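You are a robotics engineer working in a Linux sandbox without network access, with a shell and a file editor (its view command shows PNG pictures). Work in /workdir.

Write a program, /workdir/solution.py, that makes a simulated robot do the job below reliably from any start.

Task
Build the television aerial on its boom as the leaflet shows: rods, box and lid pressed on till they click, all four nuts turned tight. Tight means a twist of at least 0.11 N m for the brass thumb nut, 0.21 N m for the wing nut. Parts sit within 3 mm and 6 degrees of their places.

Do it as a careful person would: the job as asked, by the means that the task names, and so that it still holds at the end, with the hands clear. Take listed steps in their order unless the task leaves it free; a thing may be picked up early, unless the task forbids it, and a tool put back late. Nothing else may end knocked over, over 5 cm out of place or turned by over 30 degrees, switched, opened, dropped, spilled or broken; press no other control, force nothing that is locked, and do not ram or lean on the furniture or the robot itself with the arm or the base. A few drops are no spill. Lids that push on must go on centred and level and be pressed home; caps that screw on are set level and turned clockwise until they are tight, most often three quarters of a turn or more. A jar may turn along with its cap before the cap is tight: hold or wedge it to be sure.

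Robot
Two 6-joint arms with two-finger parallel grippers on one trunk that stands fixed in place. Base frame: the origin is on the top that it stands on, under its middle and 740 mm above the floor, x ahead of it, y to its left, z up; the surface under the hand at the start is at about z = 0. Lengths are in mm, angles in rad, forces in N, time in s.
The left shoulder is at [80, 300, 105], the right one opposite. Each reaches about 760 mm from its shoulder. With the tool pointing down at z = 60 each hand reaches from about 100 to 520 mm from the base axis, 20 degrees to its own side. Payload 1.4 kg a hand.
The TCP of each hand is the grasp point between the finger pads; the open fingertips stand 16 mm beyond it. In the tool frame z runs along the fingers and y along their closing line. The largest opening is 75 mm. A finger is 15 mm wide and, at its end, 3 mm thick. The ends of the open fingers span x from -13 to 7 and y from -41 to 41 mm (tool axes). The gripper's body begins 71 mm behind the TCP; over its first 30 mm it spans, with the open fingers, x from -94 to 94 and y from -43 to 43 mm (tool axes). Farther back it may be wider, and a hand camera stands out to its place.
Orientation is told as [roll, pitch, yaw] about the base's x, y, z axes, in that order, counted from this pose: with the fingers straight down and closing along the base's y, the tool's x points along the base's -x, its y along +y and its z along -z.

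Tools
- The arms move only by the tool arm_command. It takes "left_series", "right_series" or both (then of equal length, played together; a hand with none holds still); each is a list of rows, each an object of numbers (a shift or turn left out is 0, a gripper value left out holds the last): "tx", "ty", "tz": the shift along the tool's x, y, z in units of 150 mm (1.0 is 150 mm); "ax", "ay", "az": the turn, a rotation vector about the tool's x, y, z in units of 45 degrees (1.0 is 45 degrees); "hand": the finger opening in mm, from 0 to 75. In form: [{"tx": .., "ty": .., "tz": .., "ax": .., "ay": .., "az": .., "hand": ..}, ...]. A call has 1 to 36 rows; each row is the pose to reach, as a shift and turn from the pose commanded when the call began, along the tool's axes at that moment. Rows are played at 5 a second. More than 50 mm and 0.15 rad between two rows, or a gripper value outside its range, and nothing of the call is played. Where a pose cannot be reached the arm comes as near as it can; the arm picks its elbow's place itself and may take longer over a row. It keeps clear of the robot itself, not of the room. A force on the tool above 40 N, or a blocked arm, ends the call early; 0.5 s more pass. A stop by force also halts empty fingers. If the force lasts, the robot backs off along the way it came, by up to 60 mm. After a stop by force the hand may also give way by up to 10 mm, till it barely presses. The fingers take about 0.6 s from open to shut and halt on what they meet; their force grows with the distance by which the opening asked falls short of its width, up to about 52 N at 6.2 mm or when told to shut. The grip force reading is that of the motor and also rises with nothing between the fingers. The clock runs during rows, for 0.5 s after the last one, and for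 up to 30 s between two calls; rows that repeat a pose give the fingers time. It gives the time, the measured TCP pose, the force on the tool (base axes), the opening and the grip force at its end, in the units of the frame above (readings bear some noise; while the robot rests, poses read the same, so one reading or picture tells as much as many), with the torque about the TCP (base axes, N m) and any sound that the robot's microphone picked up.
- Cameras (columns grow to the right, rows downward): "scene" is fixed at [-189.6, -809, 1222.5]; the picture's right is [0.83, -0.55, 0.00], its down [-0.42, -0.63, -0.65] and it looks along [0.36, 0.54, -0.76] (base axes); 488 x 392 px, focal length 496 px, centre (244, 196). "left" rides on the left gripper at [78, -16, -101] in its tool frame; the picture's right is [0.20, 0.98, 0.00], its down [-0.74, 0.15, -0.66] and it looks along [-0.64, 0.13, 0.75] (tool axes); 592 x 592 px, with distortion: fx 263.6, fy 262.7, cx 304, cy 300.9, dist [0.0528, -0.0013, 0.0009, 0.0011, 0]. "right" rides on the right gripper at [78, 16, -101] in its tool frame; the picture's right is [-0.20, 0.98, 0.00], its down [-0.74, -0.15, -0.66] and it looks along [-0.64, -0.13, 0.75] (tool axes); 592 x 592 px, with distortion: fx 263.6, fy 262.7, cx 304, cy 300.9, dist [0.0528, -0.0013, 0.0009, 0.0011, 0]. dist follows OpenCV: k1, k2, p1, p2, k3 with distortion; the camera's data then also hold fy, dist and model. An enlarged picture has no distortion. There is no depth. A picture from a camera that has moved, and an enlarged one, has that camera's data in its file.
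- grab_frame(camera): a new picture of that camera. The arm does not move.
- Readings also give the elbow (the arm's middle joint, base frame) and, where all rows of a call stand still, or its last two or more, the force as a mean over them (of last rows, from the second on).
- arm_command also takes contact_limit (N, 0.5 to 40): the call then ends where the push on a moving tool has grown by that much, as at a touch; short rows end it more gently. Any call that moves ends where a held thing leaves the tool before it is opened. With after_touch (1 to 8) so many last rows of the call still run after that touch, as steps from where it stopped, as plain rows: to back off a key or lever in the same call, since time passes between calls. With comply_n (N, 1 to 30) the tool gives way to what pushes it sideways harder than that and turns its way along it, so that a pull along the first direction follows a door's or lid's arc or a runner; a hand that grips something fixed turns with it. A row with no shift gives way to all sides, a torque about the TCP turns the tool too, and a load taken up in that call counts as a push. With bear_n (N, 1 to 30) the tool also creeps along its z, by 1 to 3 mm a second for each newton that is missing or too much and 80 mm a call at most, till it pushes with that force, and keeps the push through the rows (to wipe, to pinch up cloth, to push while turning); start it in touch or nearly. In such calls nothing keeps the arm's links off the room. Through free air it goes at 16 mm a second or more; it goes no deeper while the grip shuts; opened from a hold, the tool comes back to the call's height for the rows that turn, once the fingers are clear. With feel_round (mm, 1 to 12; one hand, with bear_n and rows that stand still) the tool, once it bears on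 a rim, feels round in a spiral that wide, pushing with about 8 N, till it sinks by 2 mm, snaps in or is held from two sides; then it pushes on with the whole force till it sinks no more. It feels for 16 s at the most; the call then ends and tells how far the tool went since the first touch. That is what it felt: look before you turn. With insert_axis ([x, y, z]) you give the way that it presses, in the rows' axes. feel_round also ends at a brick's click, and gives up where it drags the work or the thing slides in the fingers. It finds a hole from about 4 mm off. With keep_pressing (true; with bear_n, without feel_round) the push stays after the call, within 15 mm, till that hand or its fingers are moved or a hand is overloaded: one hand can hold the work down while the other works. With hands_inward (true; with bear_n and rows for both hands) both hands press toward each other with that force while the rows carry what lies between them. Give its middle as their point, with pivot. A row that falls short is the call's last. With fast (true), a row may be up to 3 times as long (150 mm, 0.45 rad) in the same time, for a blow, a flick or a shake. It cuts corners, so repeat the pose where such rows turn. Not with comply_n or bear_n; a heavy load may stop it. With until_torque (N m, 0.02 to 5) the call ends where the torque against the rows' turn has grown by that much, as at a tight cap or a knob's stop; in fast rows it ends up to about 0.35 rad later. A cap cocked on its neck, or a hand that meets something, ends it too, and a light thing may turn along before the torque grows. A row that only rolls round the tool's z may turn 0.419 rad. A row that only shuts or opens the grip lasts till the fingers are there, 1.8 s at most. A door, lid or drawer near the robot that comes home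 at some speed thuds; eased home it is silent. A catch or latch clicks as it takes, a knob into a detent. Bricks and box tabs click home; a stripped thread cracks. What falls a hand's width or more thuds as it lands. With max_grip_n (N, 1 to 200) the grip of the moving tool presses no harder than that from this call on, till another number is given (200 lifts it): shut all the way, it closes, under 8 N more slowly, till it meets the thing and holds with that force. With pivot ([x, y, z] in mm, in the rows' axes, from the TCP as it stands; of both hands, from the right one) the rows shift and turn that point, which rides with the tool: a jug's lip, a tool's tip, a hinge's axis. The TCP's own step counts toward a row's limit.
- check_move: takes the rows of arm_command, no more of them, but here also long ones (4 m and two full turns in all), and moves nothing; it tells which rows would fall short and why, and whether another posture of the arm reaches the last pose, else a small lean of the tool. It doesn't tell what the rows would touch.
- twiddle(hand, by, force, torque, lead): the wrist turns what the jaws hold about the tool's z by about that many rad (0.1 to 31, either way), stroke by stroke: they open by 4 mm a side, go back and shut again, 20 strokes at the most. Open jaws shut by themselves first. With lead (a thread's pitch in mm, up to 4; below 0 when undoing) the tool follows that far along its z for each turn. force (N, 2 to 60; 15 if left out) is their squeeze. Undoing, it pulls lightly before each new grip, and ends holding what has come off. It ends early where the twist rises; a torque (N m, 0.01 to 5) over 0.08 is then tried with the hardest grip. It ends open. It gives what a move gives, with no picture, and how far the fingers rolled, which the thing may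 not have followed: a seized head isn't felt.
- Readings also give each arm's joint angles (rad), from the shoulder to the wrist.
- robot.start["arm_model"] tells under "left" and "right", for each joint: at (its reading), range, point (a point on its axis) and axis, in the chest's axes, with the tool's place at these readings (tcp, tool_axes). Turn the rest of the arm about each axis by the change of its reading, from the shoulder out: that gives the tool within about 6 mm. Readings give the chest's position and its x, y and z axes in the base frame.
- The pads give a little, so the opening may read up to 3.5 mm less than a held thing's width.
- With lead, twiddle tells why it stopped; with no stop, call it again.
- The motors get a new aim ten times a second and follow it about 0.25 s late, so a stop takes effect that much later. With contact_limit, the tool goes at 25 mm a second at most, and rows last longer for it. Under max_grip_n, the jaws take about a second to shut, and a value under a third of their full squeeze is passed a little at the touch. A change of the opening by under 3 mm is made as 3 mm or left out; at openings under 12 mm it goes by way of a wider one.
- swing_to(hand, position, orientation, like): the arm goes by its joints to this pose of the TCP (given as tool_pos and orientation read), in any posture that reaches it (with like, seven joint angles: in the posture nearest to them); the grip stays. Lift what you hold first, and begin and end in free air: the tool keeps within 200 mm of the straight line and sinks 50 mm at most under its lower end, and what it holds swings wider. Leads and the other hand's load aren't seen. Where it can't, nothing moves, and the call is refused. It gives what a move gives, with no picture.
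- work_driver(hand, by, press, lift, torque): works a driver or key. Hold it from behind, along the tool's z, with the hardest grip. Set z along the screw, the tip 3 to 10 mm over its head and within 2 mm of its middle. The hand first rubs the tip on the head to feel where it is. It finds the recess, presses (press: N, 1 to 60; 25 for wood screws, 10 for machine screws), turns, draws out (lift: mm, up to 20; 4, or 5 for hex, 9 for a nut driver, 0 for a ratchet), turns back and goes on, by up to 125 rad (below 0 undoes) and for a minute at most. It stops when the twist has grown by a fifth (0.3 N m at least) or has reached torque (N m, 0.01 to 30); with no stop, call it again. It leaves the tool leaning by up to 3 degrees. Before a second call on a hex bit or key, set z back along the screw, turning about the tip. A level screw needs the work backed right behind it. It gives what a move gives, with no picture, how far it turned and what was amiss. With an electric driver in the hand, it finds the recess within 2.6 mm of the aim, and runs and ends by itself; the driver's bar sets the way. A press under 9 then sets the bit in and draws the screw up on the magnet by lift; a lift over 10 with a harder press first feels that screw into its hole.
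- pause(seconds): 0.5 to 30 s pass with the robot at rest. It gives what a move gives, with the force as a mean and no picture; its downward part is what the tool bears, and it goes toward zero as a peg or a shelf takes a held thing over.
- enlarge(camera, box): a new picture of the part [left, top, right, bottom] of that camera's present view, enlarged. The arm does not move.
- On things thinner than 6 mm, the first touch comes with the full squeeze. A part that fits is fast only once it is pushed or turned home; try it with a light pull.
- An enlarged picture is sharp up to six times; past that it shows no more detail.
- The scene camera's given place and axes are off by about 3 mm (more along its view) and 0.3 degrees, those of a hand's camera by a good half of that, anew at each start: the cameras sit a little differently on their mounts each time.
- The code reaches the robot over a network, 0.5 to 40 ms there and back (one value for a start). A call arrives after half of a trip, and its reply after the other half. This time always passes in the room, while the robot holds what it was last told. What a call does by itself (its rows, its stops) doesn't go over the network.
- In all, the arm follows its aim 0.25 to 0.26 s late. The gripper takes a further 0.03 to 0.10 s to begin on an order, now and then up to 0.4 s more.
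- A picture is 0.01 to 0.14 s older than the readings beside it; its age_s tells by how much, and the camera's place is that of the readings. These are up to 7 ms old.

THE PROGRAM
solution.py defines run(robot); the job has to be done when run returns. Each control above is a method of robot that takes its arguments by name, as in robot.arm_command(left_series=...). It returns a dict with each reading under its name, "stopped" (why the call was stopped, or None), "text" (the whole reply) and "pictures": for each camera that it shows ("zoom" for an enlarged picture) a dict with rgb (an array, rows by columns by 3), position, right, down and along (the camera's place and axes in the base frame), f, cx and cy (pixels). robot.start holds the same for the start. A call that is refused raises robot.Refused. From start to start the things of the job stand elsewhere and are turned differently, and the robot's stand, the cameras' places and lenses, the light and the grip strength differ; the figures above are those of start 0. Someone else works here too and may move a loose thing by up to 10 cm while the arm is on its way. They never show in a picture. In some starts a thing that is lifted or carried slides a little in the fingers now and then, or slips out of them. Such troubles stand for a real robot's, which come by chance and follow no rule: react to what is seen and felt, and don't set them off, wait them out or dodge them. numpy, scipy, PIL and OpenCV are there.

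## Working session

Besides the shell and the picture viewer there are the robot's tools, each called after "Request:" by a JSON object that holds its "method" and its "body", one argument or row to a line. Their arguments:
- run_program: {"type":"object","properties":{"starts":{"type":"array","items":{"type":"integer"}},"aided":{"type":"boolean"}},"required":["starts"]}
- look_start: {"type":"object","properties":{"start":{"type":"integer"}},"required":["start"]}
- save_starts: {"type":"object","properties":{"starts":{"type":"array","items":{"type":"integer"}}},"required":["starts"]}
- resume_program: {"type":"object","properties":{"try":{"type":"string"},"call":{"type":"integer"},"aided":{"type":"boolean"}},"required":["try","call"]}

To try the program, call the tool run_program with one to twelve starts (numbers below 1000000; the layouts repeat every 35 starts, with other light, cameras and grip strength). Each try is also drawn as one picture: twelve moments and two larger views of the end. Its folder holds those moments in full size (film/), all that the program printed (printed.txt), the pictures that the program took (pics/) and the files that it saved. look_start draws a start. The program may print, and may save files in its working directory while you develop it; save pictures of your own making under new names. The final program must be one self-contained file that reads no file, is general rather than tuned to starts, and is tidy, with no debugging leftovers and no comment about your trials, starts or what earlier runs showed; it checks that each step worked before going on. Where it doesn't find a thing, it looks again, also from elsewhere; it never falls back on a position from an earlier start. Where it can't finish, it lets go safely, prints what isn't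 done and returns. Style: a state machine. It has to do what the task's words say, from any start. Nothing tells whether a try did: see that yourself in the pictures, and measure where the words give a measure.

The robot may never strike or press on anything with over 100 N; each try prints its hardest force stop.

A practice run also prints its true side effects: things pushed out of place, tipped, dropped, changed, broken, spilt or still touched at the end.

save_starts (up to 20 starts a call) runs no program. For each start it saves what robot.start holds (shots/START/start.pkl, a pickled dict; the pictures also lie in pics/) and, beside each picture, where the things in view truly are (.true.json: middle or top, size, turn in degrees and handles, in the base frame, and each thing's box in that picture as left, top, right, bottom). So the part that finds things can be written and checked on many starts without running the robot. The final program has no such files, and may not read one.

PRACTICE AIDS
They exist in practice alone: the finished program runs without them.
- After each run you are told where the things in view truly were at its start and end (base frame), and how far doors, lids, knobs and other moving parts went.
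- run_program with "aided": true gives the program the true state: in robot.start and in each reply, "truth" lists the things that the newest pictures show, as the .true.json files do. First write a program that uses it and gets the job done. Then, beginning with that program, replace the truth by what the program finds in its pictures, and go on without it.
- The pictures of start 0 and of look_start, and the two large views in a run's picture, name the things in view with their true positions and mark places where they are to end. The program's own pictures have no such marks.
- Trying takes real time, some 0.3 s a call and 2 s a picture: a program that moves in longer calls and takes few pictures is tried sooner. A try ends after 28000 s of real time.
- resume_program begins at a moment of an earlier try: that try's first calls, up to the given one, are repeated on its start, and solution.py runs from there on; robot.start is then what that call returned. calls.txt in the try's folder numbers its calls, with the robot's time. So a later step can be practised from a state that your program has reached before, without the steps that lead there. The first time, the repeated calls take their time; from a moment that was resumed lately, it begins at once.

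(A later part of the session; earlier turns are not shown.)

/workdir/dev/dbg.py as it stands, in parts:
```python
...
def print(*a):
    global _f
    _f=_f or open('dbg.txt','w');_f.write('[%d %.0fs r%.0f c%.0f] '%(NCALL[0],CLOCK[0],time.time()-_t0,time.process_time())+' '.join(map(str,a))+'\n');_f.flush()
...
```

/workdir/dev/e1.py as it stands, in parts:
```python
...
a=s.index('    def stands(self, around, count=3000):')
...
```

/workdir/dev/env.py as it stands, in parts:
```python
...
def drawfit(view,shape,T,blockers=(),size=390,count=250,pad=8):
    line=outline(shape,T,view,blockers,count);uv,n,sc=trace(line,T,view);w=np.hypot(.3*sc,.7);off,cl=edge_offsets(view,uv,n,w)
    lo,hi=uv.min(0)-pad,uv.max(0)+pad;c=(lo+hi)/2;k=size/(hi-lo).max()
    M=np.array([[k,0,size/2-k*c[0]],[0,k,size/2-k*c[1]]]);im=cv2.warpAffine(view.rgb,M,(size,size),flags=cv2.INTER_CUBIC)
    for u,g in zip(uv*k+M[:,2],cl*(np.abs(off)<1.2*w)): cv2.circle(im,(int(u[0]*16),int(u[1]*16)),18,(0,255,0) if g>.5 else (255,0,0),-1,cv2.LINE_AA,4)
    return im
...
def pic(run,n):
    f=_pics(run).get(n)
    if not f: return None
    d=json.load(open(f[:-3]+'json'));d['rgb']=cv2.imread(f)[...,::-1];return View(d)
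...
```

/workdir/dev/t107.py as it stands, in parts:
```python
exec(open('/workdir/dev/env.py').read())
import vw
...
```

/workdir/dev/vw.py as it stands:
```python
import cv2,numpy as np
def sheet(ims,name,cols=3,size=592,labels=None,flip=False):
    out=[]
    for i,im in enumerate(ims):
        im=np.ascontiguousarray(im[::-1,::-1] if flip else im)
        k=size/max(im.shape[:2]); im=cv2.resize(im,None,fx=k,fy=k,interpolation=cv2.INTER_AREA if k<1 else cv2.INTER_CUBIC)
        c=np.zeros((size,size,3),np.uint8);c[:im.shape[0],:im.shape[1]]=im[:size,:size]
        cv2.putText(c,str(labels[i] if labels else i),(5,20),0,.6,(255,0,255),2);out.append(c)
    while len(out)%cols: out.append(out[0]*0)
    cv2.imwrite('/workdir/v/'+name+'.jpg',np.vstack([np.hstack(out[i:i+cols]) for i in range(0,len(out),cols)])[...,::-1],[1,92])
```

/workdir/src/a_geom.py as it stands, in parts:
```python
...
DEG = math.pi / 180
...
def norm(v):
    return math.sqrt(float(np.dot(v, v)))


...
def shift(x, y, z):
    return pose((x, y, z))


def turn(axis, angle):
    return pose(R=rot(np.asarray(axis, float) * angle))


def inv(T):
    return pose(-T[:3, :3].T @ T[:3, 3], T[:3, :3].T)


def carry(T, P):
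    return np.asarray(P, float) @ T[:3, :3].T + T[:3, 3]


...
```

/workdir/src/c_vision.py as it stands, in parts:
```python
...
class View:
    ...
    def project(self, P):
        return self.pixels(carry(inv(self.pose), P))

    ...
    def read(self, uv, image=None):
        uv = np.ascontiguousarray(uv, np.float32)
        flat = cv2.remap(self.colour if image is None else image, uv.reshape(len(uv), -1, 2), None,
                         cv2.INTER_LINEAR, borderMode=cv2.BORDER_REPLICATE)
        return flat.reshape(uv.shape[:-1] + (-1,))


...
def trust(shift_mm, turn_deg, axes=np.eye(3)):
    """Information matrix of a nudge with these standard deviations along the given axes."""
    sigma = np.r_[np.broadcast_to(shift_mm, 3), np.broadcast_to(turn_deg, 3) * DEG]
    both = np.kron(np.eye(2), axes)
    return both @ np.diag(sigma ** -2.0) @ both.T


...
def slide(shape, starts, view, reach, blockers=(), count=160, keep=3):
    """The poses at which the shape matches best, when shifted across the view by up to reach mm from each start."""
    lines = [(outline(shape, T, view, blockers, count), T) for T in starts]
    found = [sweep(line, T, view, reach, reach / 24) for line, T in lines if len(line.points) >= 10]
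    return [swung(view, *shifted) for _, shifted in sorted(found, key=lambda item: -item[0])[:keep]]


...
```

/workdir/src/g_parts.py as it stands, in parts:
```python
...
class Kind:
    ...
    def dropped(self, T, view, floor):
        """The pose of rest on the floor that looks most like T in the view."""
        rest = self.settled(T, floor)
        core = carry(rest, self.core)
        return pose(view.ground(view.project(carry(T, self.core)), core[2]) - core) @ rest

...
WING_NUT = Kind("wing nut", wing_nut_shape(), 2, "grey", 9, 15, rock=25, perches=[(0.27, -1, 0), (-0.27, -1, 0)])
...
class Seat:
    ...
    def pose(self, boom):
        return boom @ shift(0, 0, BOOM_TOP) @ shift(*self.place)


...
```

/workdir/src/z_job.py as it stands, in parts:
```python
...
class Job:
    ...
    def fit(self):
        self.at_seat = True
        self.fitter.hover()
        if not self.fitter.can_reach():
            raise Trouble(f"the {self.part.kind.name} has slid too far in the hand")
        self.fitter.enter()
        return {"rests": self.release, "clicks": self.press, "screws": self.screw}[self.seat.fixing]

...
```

```bash
cd /workdir; cat src/i_grasp.py
```

```text
# ---------------------------------------------------------------------------
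# Grasps, and chains of them that bring a part from where it lies to its seat
# ---------------------------------------------------------------------------

SLACK = 7.0                                  # between each open finger and the part
HOVER = 55.0                                 # how far behind a grasp the hand stops to look


@dataclass(eq=False)
class Grasp:
    pose: np.ndarray        # the tool, in the part's frame
    width: float
    cost: float             # 0 for a sure grasp
    mounts: bool = False    # whether the part can be put in its seat with it
    skew: float = 45.0      # degrees: from how far askew the fingers square the part as they shut


def closing_axes(axis, angle):
    """Tool axes that close along this axis, pointing down (or along y) and then turned about it."""
    way = rot(axis * angle * DEG) @ (Y if axis[2] else -Z)
    return np.array([cross(axis, way), axis, way]).T


def pinches(axis, width, spot, beyond, angles, cost=0.0, mounts=False, skew=45.0):
    """Grasps whose fingertips reach so far beyond a spot, from these directions (degrees)."""
    return [Grasp(pose(spot, closing_axes(axis, angle)) @ shift(0, 0, beyond - TIP), width,
                  cost + mounts * abs(angle) / 60, mounts, skew) for angle in angles]


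def scoops(rest, axis, width, spot, tilts, cost=0.0):
    """Grasps of a spot that lies so low that the fingertips have to go right down to the table."""
    grasps, tips = [], fingers(width).points
    for sign, tilt in itertools.product((1, -1), tilts):
        R = closing_axes(unit(sign * (rest[:3, :3] @ axis) * (1, 1, 0)), tilt)
        heights = tips @ R[2]
        foot = np.average(tips @ R.T, 0, np.exp(heights.min() - heights))
        grasps.append(Grasp(inv(rest) @ pose((*(carry(rest, spot) - foot)[:2], 0.3 - heights.min()), R), width, cost))
    return grasps


def span(kind, G, margin=0.5):
    """How far to either side of the tool the part reaches, where the fingers pass."""
    x, y, z = carry(inv(G), kind.fine_skin).T
    between = y[(z < TIP + margin) & (x < 5.7 + margin) & (x > 0.9 * (z - TIP) - 5.1 - margin)]
    return np.abs(between).max(initial=0)


def rod_grasps(half):
    around = np.arange(0, 360, 15)
    grasps = pinches(Y, 16, (0, 0, 8), 3, (-30, -20, -10, 0, 10, 20, 30), mounts=True)
    grasps += pinches(Y, 16, (0, 0, 8), 4, (-45, 45), 0.3)
    grasps += pinches(X, 24, (0, 0, 4.6), -3.7, [s * a for s in (1, -1) for a in (38, 43, 48, 53, 128, 135, 142)],
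                      0.2, skew=30)
    for s in (1, -1):
        grasps += pinches(X * s, 24, (0, 0, 15.5), 3, around[4:9], 0.4, skew=30)
        grasps += pinches(X * s, 24, (0, 0, -5.5), 3, around[16:21], 0.4, skew=30)
        for axis, x in itertools.product((Y, Z), (26, half - 16)):
            grasps += pinches(axis, 6, (s * x, 0, 5), 4, [a for a in around if abs(math.cos(a * DEG)) > 0.65],
                              0.5 + x / 100)
    return grasps


def grasp_table():
    upright, tilted, around = (-30, -20, -10, 0, 10, 20, 30), (-48, -40, 40, 48), np.arange(0, 360, 15)
    table = {
        ROD: rod_grasps(64), REFLECTOR: rod_grasps(115),
        BLOCK: pinches(X, 18, (0, 0, 7), 4, upright, mounts=True) + pinches(X, 18, (0, 0, 7), 3, (150, 180, 210), 0.3)
        + [g for y in (26, -26) for axis, width in ((X, 20), (Z, 22))
           for g in pinches(axis, width, (0, y, 11), 5, (*around, -50, 50), 0.5)]
        + [g for y in (26, -26) for g in pinches(X, 20, (0, y, 16), 4, (-52, -48, 48, 52), 0.8)]
        + pinches(Y, 72, (0, 0, 11), 4, around, 2),
        STRAP: pinches(X, 18, (0, 0, 14), 6, upright, mounts=True) + pinches(X, 18, (0, 0, 14), 5, tilted, 0.2)
        + pinches(X, 18, (0, 0, 12), 2, (150, 180, 210), 0.3) + pinches(Y, 72, (0, 0, 2), 4, around, 2),
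        WING_NUT: pinches(X, 30, (0, 0, 17.5), 3.5, (0,), mounts=True) + pinches(X, 30, (0, 0, 17.5), 4, around, 0.3)
        + [g for rest in WING_NUT.rests[1:]
           for g in scoops(rest, X, 30, (0, 0, 17.5), (-47, -44, -30, -15, 0, 15, 30, 36, 38), 0.3)],
        BASE: pinches(Y, 35.6, (0, 0, 7), 1.3, (-8, 0, 8), mounts=True) + pinches(Y, 43, (0, 0, 1.5), 5, around, 0.5)
        + pinches(X, 47.8, (0, 0, 17), 3, around, 1) + pinches(X, 23.6, (0, 0, -7), 3, around, 1),
        DIPOLE: [g for s in (1, -1) for g in pinches(Y * s, 13.8, (0, 0, 22), 5, upright, mounts=True)
                 + pinches(Y * s, 13.8, (0, 0, 22), 5, tilted, 0.3) + pinches(X * s, 23.6, (0, 0, 23), 5, around, 0.5)
                 + pinches(X * s, 23.6, (0, 0, 4), 3, around, 0.8)],
        BOARD: pinches(Y, 14.4, (0, 0, 7), 2.5, (-20, -10, 0, 10, 20), mounts=True)
        + pinches(Y, 14.4, (0, 0, 8), 2, (-48, -40, -30, 30, 40, 48), 0.4)
        + pinches(X, 12, (0, 0, 8), 2, upright + tilted, 0.4)
        + pinches(X, 58, (0, 0, 1), 4, around, 1) + pinches(Y, 22, (0, 0, 1), 4, around, 1),
        THUMB_NUT: pinches(X, 14, (0, 0, 17), 6.5, (0,), mounts=True)
        + pinches(X, 14, (0, 0, 9), 3, (*around, -40, 40), 0.3),
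        LID: pinches(Y, 43, (0, 0, 30), 2.5, (0,), mounts=True) + pinches(Y, 43, (0, 0, 20), 5, around, 0.3)
        + pinches(Z, 35, (0, 0, 17.5), -8, around, 0.5)}
    return {kind: [g for g in grasps if 0 < span(kind, g.pose) < g.width / 2 + 0.6] for kind, grasps in table.items()}


GRASPS = grasp_table()


def mounting_arms(cell, seat):
    """The arms that may fill a seat.  For a nut: those that can make a whole stroke, or the one that comes nearest."""
    if seat.fixing != "screws":
        return cell.arms
    grasp = next(grasp for grasp in GRASPS[seat.kind] if grasp.mounts)
    tools = np.array([seat.pose(cell.boom) @ shift(0, 0, seat.stop) @ turn(Z, yaw * DEG) @ grasp.pose
                      for yaw in range(0, 360, 15)])
    margins = [margin[np.abs(arm.roll(q)) < 1.5].min() for arm in cell.arms for q, margin in [arm.solve(tools)]]
    return [arm for arm, margin in zip(cell.arms, margins) if margin >= min(0.04, max(margins))]


def opening_for(width):
    return min(75, round(width + 2 * SLACK))


def awkwardness(margin):
    """The cost of a posture with this margin to the joints' ends."""
    return np.where(margin > 0.004, np.clip(1 - margin / 0.15, 0, 1) ** 2, np.inf)


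def from_above(T, rise=30.0, back=HOVER):
    """The poses that a hand passes as it comes to T along itself, and leaves upward."""
    return np.array([T, T @ shift(0, 0, -15), T @ shift(0, 0, -back), shift(0, 0, rise) @ T])


def from_the_side(T):
    """The poses that a hand passes as it comes to T and leaves it along itself."""
    return np.array([T @ shift(0, 0, -back) for back in (0, 8, 16, 28, 40, HOVER)])


def access_cost(around, poses, opening):
    """How awkward it is to take the open hand through these poses, with the camera's view free at the first."""
    if poses.shape[1] > 200:
        return np.concatenate([access_cost(around, half, opening) for half in np.array_split(poses, 2, axis=1)])
    q, margin = around.arm.solve(poses)
    cost = awkwardness(margin.min(0))
    able = np.isfinite(cost)
    tips = around.tight.clearance(hand_points(opening)[0], poses[:, able]).min(0)
    bulk = around.bulk_clearance(q[:, able], poses[:, able], opening).min(0)
    blind = around.tight.clearance(np.linspace((70, 0, -102), (8, 0, -4), 14), poses[0, able]) < 0
    cost[able] += np.where((tips > 0) & (bulk > 3), np.clip(1 - bulk / 14, 0, 1) ** 2 + blind, np.inf)
    return cost


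def setting_down(kind, rest, G, width, lenient=False):
    """The pose in which a part that is held so can be let go to settle at a rest, and the risk of that.

    It is tilted about the closing line if the hand would meet the table otherwise; leniently, also raised a little."""
    tips, body = hand_points(opening_for(width))
    rock = (kind.rock if rest is kind.rests[0] else 0.001) + 3.1 * DEG * lenient
    axis, tilts = (rest @ G)[:3, 1], sorted(np.arange(-45, 46, 3) * DEG, key=abs)
    least, most = -kind.leeway(rest, -axis) - 3.1 * DEG * lenient, kind.leeway(rest, axis) + 3.1 * DEG * lenient
    for bold, drop, tilt in itertools.product((False, True), (0, 1.5, 3.5) if lenient else (0,), tilts):
        if (abs(tilt) > rock and least < tilt < most) if bold else abs(tilt) <= rock:
            P = turn(axis, tilt) @ rest
            P[2, 3] += drop - kind.underside(P)
            if carry(P @ G, tips)[:, 2].min() > 0 and carry(P @ G, body)[:, 2].min() > 5:
                return P, 2 * (abs(tilt) + 0.1 * drop + bold)
    return None, 0.0


@functools.lru_cache(None)
def hands_at_rests(kind):
    """For each rest: the grasps that clear the table, as their numbers, tool poses and the risks of letting go."""
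    table = []
    for rest in kind.steady_rests:
        rows = []
        for (i, grasp), twin in itertools.product(enumerate(GRASPS[kind]), kind.twins[::1 + len(kind.twins) // 8]):
            P, risk = setting_down(kind, rest, twin @ grasp.pose, grasp.width)
            if P is not None:
                rows.append((i, P @ twin @ grasp.pose, risk))
        table.append([np.array(column) for column in zip(*rows)])
    return table


@dataclass
class Hold:
    """One way to put a hand round a part."""
    arm: Arm
    grasp: Grasp            # None for shut fingers that push the part
    tool: np.ndarray
    opening: int
    cost: float
    way: np.ndarray = None  # along which they push it
    off: np.ndarray = None  # along which they come and go

    @property
    def hover(self):
        """Where the hand stops to look."""
        return self.tool @ shift(0, 0, -HOVER) if self.grasp else pose(self.off) @ self.tool @ shift(0, 0, -20)

    def follow(self, part, P):
        """The part has been found at a new pose: move the hold with it, but not into the table."""
        part.pose, self.tool = P, P @ inv(part.pose) @ self.tool
        floor = np.clip(part.kind.underside(P), -3 * self.arm.height_doubt, 3)
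        self.tool[2, 3] += max(0.0, floor + 0.3 - carry(self.tool, hand_points(self.opening)[0])[:, 2].min())


class Planner:
    """Finds the cheapest chain of grasps from where a part lies to its seat, setting it down between them.

    A table of costs has a column for each arm and grasp.  The costs at the places for setting down
    are first guessed from the arms' reach, and worked out in full where a chain makes use of them."""
    REGRASP = 1.2
    SKEWS = [(yaw, side) for yaw in (0, 15, -15, 30, -30, 42, -42) for side in (0, 10, -10)]

    def __init__(self, cell, part, seat):
        self.cell, self.part, self.kind, self.seat = cell, part, part.kind, seat
        self.grasps = GRASPS[part.kind]
        self.around = [cell.obstacles(arm, part) for arm in cell.arms]
        self.own = np.tile([grasp.cost for grasp in self.grasps], 2)
        self.last = np.min([self.mounting_costs(narrower) for narrower in seat.narrower], axis=0)
        self.last += [0.5 * cell.misfits.count((arm, grasp)) for arm in cell.arms for grasp in self.grasps]
        self.places, self.checked = [], set()
        self.put = self.take = np.zeros((0, len(self.own)))

    def mounting_costs(self, narrower):
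        """Of the holds that put the part in its seat, if the fingers open so much less than usual to let go."""
        seat, arms = self.seat, mounting_arms(self.cell, self.seat)
        holds = self.holds(seat.pose(self.cell.boom), [grasp.mounts for grasp in self.grasps], self.SKEWS[:1],
                           functools.partial(from_above, rise=seat.entry + 8, back=20), narrower)
        return self.row({column: hold for column, hold in holds.items() if hold.arm in arms}) + narrower / 8

    def row(self, holds):
        return np.array([holds[column].cost if column in holds else np.inf for column in range(len(self.own))])

    def best_holds(self, numbers, tools, widths, costs, access=from_above):
        """Of these tool poses, the best for each arm and grasp."""
        holds, openings = {}, np.array([opening_for(width) for width in widths])
        costs = costs + self.cell.mistrust(tools)
        for (k, around), opening in itertools.product(enumerate(self.around), np.unique(openings).tolist()):
            chosen = np.flatnonzero(openings == opening)
            stretch = np.maximum(np.linalg.norm(tools[chosen, :2, 3] - around.arm.base[:2], axis=1) - 510, 0) / 70
            for j, cost in zip(chosen, access_cost(around, access(tools[chosen]), opening) + costs[chosen] + stretch):
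                column = k * len(self.grasps) + numbers[j]
                if cost < (holds[column].cost if column in holds else np.inf):
                    holds[column] = Hold(around.arm, self.grasps[numbers[j]], tools[j], opening, cost)
        return holds

    def holds(self, P, allowed, skews, access=from_above, narrower=0):
        """The holds of the part at a pose.  A hand that comes askew squares the part as it shuts."""
        options = []
        for i, twin in itertools.product(np.flatnonzero(allowed), self.kind.twins):
            grasp = self.grasps[i]
            T = P @ twin @ grasp.pose
            pinch, level_way = carry(T, (0, 0, TIP - 4)), unit(cross(T[:3, 1], Z))
            for yaw, side in [skew for skew in skews if abs(skew[0]) <= grasp.skew and T[2, 2] < -0.5]:
                tool = pose(pinch, rot(Z * yaw * DEG) @ rot(level_way * side * DEG)) @ pose(-pinch) @ T
                options.append((i, tool, abs(yaw) / 25 + abs(side) / 12))
        if not options:
            return {}
        numbers, tools, costs = (np.array(column) for column in zip(*options))
        able = np.max([around.arm.solve(tools)[1] for around in self.around], axis=0) > 0
        able &= (tools[:, 2, :3] @ hand_points(20)[1].T).min(1) + tools[:, 2, 3] > 0
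        widths = np.array([max(self.grasps[i].width, 2 * span(self.kind, inv(P) @ T) if cost and ok else 0)
                           for i, T, cost, ok in zip(numbers, tools, costs, able)])
        able &= (widths < 58) | (costs == 0)
        widths = np.where(costs > 0, 4 * np.ceil(widths / 4), widths) - narrower
        return self.best_holds(numbers[able], tools[able], widths[able], costs[able], access)

    def free_spots(self):
        """Roomy spots of the table, within easy reach."""
        heights = self.around[0].tight
        room = cv2.distanceTransform((heights.cells[::5, ::5] == 0).astype(np.uint8), cv2.DIST_L2, 3) * 5
        xy = np.stack(np.mgrid[:room.shape[0], :room.shape[1]], -1) * 5 + heights.CORNER
        reach = np.min([np.abs(np.linalg.norm(xy - arm.base[:2], axis=2) - 290) for arm in self.cell.arms], axis=0)
        (near, _), (right, left) = WORK_AREA
        x, y = np.moveaxis(xy - self.cell.boom[:2, 3], -1, 0)
        room = np.minimum(room, np.maximum(np.abs(x) - np.where(np.abs(y - 130) < 80, 130, 80), np.abs(y) - 300))
        merit = np.minimum(room, 80) * (reach < 125) * (x > near + 50) * (y > right + 50) * (y < left - 50) - reach / 8
        for place in self.cell.shunned_places:
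            merit[np.linalg.norm(xy - place[:2, 3], axis=2) < 60] = 0
        spots = []
        while len(spots) < 12 and merit.max() > 20:
            spots.append(xy.reshape(-1, 2)[np.argmax(merit)])
            merit[np.linalg.norm(xy - spots[-1], axis=2) < 75] = 0
        return spots

    def add_places(self):
        """Add poses for setting the part down, with hopeful costs."""
        frames = [shift(*spot, 0) @ turn(Z, yaw * DEG) for spot in self.free_spots() for yaw in range(0, 360, 30)]
        for number, (rest, columns) in enumerate(zip(self.kind.rests, hands_at_rests(self.kind))):
            fits = [F for F in frames if self.around[0].loose.clearance(self.kind.skin, F @ rest) > -0.5]
            if not (columns and fits):
                continue
            numbers, tools, risks = columns
            T = np.array(fits)[:, None] @ tools
            put, take = np.full((2, len(fits), len(self.own)), np.inf)
            for k, around in enumerate(self.around):
                costs = awkwardness(around.arm.solve(T @ shift(0, 0, -HOVER / 2))[1])
                for j, column in enumerate(k * len(self.grasps) + numbers):
                    put[:, column] = np.minimum(put[:, column], costs[:, j] + risks[j])
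                    take[:, column] = np.minimum(take[:, column], costs[:, j] + (np.inf if risks[j] else 0))
            ends = np.array([self.part.core, self.seat.pose(self.cell.boom)[:3, 3]])
            self.places += [(F, number, np.linalg.norm(ends - F[:3, 3], axis=1).sum() / 1500) for F in fits]
            self.put, self.take = np.r_[self.put, put], np.r_[self.take, take]

    def check(self, index):
        """Work out the costs at one place in full."""
        frame, number, _ = self.places[index]
        numbers, tools, risks = hands_at_rests(self.kind)[number]
        widths = np.array([self.grasps[i].width for i in numbers])
        self.put[index] = self.row(self.best_holds(numbers, frame @ tools, widths, risks))
        self.take[index] = np.where(np.isfinite(self.take[index]), self.put[index], np.inf)
        self.checked.add(index)

    def values(self):
        """The cost of the rest of the chain: from each hold, and from each place."""
        held, fixed = self.last, self.REGRASP + np.array([place[2] for place in self.places])
        for _ in range(4):
            lying = fixed + (self.take + self.own + held).min(1)
            held = np.minimum(self.last, (self.put + lying[:, None]).min(0, initial=np.inf))
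        return held, lying

    def chain(self, first):
        """The cheapest chain that begins with these costs: its cost, its first column, and its places."""
        while True:
            held, lying = self.values()
            column = start = np.argmin(first + held)
            cost, places = first[start] + held[start], []
            while np.isfinite(cost) and held[column] < self.last[column] and len(places) < 5:
                places.append(np.argmin(self.put[:, column] + lying))
                column = np.argmin(self.take[places[-1]] + self.own + held)
            if self.checked.issuperset(places):
                return cost, start, places
            for index in set(places) - self.checked:
                self.check(index)

    def first_hold(self):
        """The cost of the chain, and the hold to begin it with, or None if there is no chain."""
        best = (math.inf, None)
        for skews, enough in ((self.SKEWS[:1], self.REGRASP), (self.SKEWS[:1], 4.4), (self.SKEWS, math.inf)):
            if enough > self.REGRASP and not self.places:
                self.add_places()
            holds = self.holds(self.part.pose, np.ones(len(self.grasps)), skews)
            cost, column, _ = self.chain(self.row(holds) + self.own)
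            if cost < best[0]:
                best = cost, holds[column]
            if best[0] < enough:
                break
        return best

    def destination(self, arm, G, width, opening):
        """Where best to set down the part, which is held so: the part's pose there, or None."""
        if not self.places:
            self.add_places()
        around = self.around[self.cell.arms.index(arm)]
        frames, numbers = np.array([place[0] for place in self.places]), np.array([place[1] for place in self.places])
        costs, poses = np.full(len(frames), np.inf), frames.copy()
        for (number, rest), twin in itertools.product(enumerate(self.kind.steady_rests), self.kind.twins):
            P, risk = setting_down(self.kind, rest, twin @ G, width, True)
            if P is not None:
                chosen = np.flatnonzero(numbers == number)
                tools = frames[chosen] @ P @ twin @ G
                cost = access_cost(around, from_above(tools), opening) + risk
                better = chosen[cost < costs[chosen]]
                poses[better], costs[chosen] = frames[better] @ P @ twin, np.minimum(costs[chosen], cost)
        while True:
            total = costs + self.values()[1]
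            best = np.argmin(total)
            if best in self.checked or total[best] == np.inf:
                return poses[best] if total[best] < np.inf else None
            self.check(best)


class Pusher:
    """Finds where the shut fingers can stand beside a part, to push it to a handier spot.

    They come from above, or else from the side and under what covers the part."""

    def __init__(self, cell, part, beneath):
        self.cell, self.part, self.beneath, self.dice = cell, part, beneath, np.random.default_rng(len(cell.looks))
        self.balance, self.skin = carry(part.pose, part.kind.balance) * (1, 1, 0), carry(part.pose, part.kind.skin)
        self.access = from_the_side if beneath else from_above
        self.around = [cell.obstacles(arm, part, Hollows if beneath else Heights) for arm in cell.arms]
        self.crowd = cell.obstacles(cell.arms[0], part).loose
        self.body, self.wide_body = (Heights(solids_of(part.kind.shape, part.pose), margin) for margin in (1, 5))
        self.tips = hand_points(0)[0][hand_points(0)[0][:, 2] > -25]

    def badness(self, way):
        """Of the spot that this way leads to: for being far, near, back between the shoulders, or crowded."""
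        spot = self.balance + way
        far = min(norm(spot - arm.base) for arm in self.cell.arms)
        rings = np.vstack([circle(spot, Z, self.part.kind.spread + r) for r in (3, 16, 35)])
        crowded = np.mean(self.crowd.above(rings) < 0)
        return (max(far - 450, 200 - far, 0) + 2 * max(110 - spot[0], 0)) / 60 + 4 * crowded

    def ways(self, gain):
        """The free ways that lead to spots which are handier by this gain."""
        ways = [length * rot(Z * angle * DEG) @ X for angle in range(0, 360, 15) for length in (35, 60, 90)]
        heights, shadow = self.around[0].tight, self.skin * (1, 1, 0)
        return [way for way in ways if self.badness(way) < self.badness(0) - gain
                and heights.above(shadow + np.linspace(15 * unit(way), way, 8)[:, None]).min() >= 0]

    def scattered(self, arm, count=3000):
        """Tool poses, drawn at random, with the fingertips near the part."""
        swing, lean, roll = self.dice.uniform((-1, 0, -1.9), (1, 1.1, 1.9), (count, 3)).T
        heading = math.atan2(*(self.balance - arm.base)[1::-1])
        T = np.tile(np.eye(4), (count, 1, 1))
        T[:, :3, :3] = turns_about(2, heading + swing) @ turns_about(1, -lean) @ turns_about(2, roll) @ DOWN
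        T[:, :3, 3] = self.dice.choice(self.skin, count) + self.dice.normal(0, 9, (count, 3)) - TIP * T[:, :3, 2]
        return T

    def varied(self, tool, count=400):
        """Tool poses, drawn at random, that differ a little from this one."""
        return np.array([nudge(tool, d) for d in self.dice.normal(0, (5, 5, 0, 0.06, 0.06, 0.06), (count, 6))])

    def stands(self, around, T):
        """Those of the poses at which the fingertips can be set down beside the part; and their costs."""
        T[:, 2, 3] -= self.wide_body.clearance(self.tips, T) - 0.5
        costs = access_cost(around, self.access(T), 0) + np.arccos(-T[:, 2, 2]) / 2 + self.cell.mistrust(T)
        T, costs = T[costs < np.inf], costs[costs < np.inf]
        free = self.wide_body.clearance(self.tips, self.access(T)).min(0) >= (0 if self.beneath else -np.inf)
        return T[free], costs[free]

    def depth(self, T, way):
        """How far below its top the fingers catch the part."""
        return -self.body.clearance(self.tips, pose(18 * unit(way)) @ T)

    def slip_cost(self, T, way):
        """The risk that the part does not follow: least where the fingers catch it low, in line with its middle."""
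        ends, depth = T[:, :3, 3] + TIP * T[:, :3, 2], self.depth(T, way)
        aside = np.abs((ends - self.balance) @ cross(Z, unit(way))) / (3 + 0.5 * self.part.kind.spread)
        return np.where(depth > 0.5, 6 / np.maximum(depth, 4) + np.maximum(5 - depth, 0), np.inf) + aside

    def improve(self, best, around, tools, ways):
        """The best hold for pushing, of the one so far and those at these poses."""
        T, costs = self.stands(around, tools)
        for way in ways if len(T) else ():
            totals = costs + self.slip_cost(T, way) + self.badness(way)
            few = [i for i in np.argsort(totals)[:12] if totals[i] < (best.cost if best else np.inf)]
            passed = np.concatenate([self.access(pose(share * way) @ T[few]) for share in (0.25, 0.5, 0.75, 1)])
            for i, cost in zip(few, access_cost(around, passed, 0)):
                if totals[i] + cost < (best.cost if best else np.inf):
                    off = -35 * T[i, :3, 2] if self.beneath else max(25, self.skin[:, 2].max() + 8) * Z
                    best = Hold(around.arm, None, T[i], 0, totals[i] + cost, way, off)
        return best

    def find(self, gain):
        """The best hold for pushing, or None.  As long as it is a poor one, the poses next to it are tried as well."""
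        best, ways = None, self.ways(gain)
        for draws, around in itertools.product(range(25), self.around):
            if not ways or best and best.cost < 4 and draws > 2:
                break
            best = self.improve(best, around, self.scattered(around.arm), ways)
            if best and best.cost > 4 and best.arm is around.arm:
                best = self.improve(best, around, self.varied(best.tool), ways)
        return best if best and self.depth(best.tool, best.way) > 4 else None
```

```bash
cd /workdir; export OMP_NUM_THREADS=1 OPENBLAS_NUM_THREADS=1; cat > dev/t108.py <<'E'
exec(open('/workdir/dev/env.py').read())
R='061_start189'
for i,r in enumerate(WING_NUT.rests): print(i,r[2,:3],carry(r,WING_NUT.core))
ims=[]
for n in [451,457,460,463,466,470,473,477,480,483,487,490,493,496,500,502,520,524,527,531,534,538,548,551]:
    v=pic(R,n);v.height_doubt=6
    c=np.array([483,-158,7.]);uv=v.project(c[None])[0]
    best=None
    for k,rest in enumerate(WING_NUT.rests):
        starts=[shift(c[0],c[1],0)@turn(Z,y*DEG)@rest for y in range(0,360,15)]
        for T in slide(WING_NUT.shape,starts,v,35,keep=4):
            T=WING_NUT.dropped(T,v,0)
            f=fit(WING_NUT.shape,T,[v],trust((8,8,8),(4,4,10)),(),np.geomspace(2.5,.3,8),count=300)
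            if best is None or f.score>best[0].score: best=(f,k)
    f,k=best
    T=f.pose;C=carry(inv(v.pose),carry(T,WING_NUT.core))
    print(n,k,round(f.score,2),f.seen,carry(T,WING_NUT.core),'z',T[:3,2],'x',T[:3,0],'detail',round(v.f[0]/C[2],2),'steep',round((v.pose[2,3])/norm(C),2))
    im=drawfit(v,WING_NUT.shape,T,size=250,count=80,pad=10 if v.f[0]<300 else 30);cv2.putText(im,f'{n} {f.score:.2f}',(3,14),0,.5,(255,255,0),1);ims.append(im)
cv2.imwrite('v/a.jpg',np.vstack([np.hstack(ims[i:i+6]) for i in range(0,24,6)])[...,::-1])
E
python dev/t108.py
```

```text
0 [0. 0. 1.] [0. 0. 9.]
1 [ 0.    0.94 -0.33] [0.   0.   5.71]
2 [ 0.  0. -1.] [ 0.  0. 13.]
3 [-0.26  0.97 -0.  ] [0.   0.   6.04]
4 [ 0.26  0.97 -0.  ] [0.   0.   6.04]Traceback (most recent call last):
  File "/workdir/dev/t108.py", line 15, in <module>
    f,k=best
    ^^^
TypeError: cannot unpack non-iterable NoneType object
```

```bash
cd /workdir; export OMP_NUM_THREADS=1 OPENBLAS_NUM_THREADS=1; sed -i 's/\[451,457/[555,457/' dev/t108.py; sed -i 's/    f,k=best/    if best is None: print(n,"none");ims.append(np.zeros((250,250,3),np.uint8));continue\n    f,k=best/' dev/t108.py; python dev/t108.py
```

```text
0 [0. 0. 1.] [0. 0. 9.]
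1 [ 0.    0.94 -0.33] [0.   0.   5.71]
2 [ 0.  0. -1.] [ 0.  0. 13.]
3 [-0.26  0.97 -0.  ] [0.   0.   6.04]
4 [ 0.26  0.97 -0.  ] [0.   0.   6.04]
555 1 0.55 251 [ 475.2  -152.64   10.52] z [ 0.79  0.55 -0.27] x [-0.59  0.81 -0.04] detail 1.53 steep 0.83
457 1 0.53 251 [ 475.79 -161.16   10.43] z [ 0.89  0.36 -0.26] x [-0.38  0.92 -0.03] detail 1.54 steep 0.81
460 3 0.48 250 [ 494.34 -170.05   -1.65] z [-0.46  0.89  0.03] x [-0.88 -0.45 -0.17] detail 1.11 steep 0.62
463 1 0.54 243 [ 472.25 -168.09    1.  ] z [ 0.88  0.38 -0.3 ] x [-0.4   0.91 -0.03] detail 1.17 steep 0.68
466 3 0.71 256 [ 478.22 -156.51   10.3 ] z [ 0.91  0.36 -0.2 ] x [-0.38  0.92 -0.04] detail 1.24 steep 1.01
470 4 0.61 220 [ 626.69 -192.09    5.5 ] z [-0.01  1.    0.05] x [-0.97 -0.02  0.23] detail 0.85 steep 0.24
473 3 0.65 257 [ 478.72 -161.07   13.38] z [0.9  0.43 0.1 ] x [-0.41  0.9  -0.14] detail 1.18 steep 1.02
477 1 0.55 249 [ 476.01 -160.96   10.48] z [ 0.89  0.37 -0.25] x [-0.39  0.92 -0.03] detail 1.55 steep 0.81
480 1 0.51 249 [ 477.47 -160.13    6.48] z [ 0.89  0.37 -0.26] x [-0.39  0.92 -0.02] detail 1.49 steep 0.8
483 1 0.62 246 [ 472.6  -150.48   17.36] z [ 0.89  0.41 -0.22] x [-0.42  0.91  0.01] detail 1.86 steep 0.88
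487 1 0.51 243 [ 478.24 -162.11    9.71] z [ 0.89  0.38 -0.26] x [-0.4   0.92 -0.03] detail 1.51 steep 0.79
490 1 0.53 256 [ 476.92 -173.71    5.09] z [ 0.89  0.35 -0.3 ] x [-0.38  0.92 -0.03] detail 1.19 steep 0.71
493 1 0.57 243 [ 472.25 -168.72    1.58] z [ 0.88  0.36 -0.3 ] x [-0.39  0.92 -0.03] detail 1.17 steep 0.68
496 1 0.65 244 [ 473.34 -165.7     2.91] z [ 0.87  0.37 -0.32] x [-0.41  0.91 -0.04] detail 1.13 steep 0.67
500 3 0.65 223 [ 697.8  -177.17    7.83] z [-0.13 -0.99 -0.09] x [ 0.96 -0.1  -0.26] detail 0.67 steep 0.19
502 1 0.51 223 [ 504.   -171.33   11.66] z [ 0.94  0.3  -0.17] x [-0.33  0.93 -0.18] detail 8.82 steep 0.25
520 4 0.67 244 [ 480.73 -150.26   10.69] z [ 0.81  0.58 -0.07] x [-0.55  0.8   0.22] detail 1.13 steep 1.0
524 1 0.37 249 [ 472.77 -147.69   11.91] z [ 0.6  -0.78 -0.19] x [ 0.78  0.62 -0.04] detail 1.55 steep 0.83
527 1 0.59 248 [ 473.96 -142.24   15.47] z [ 0.78  0.59 -0.23] x [-0.61  0.79 -0.02] detail 1.86 steep 0.88
531 3 0.48 213 [ 475.64 -155.01    0.94] z [ 0.88 -0.47  0.08] x [ 0.44  0.74 -0.51] detail 1.52 steep 0.65
534 1 0.58 253 [ 478.78 -151.21   17.64] z [ 0.79  0.56 -0.26] x [-0.58  0.81 -0.01] detail 1.68 steep 0.72
538 3 0.67 203 [ 639.07 -153.92    8.53] z [ 0.13 -0.98 -0.13] x [ 0.96  0.16 -0.25] detail 0.83 steep 0.23
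548 1 0.51 249 [ 477.13 -148.6     6.19] z [ 0.78  0.58 -0.25] x [-0.6  0.8 -0. ] detail 1.43 steep 0.94
551 1 0.6 248 [ 474.05 -142.33   15.99] z [ 0.77  0.59 -0.23] x [-0.61  0.79 -0.02] detail 1.85 steep 0.87
```

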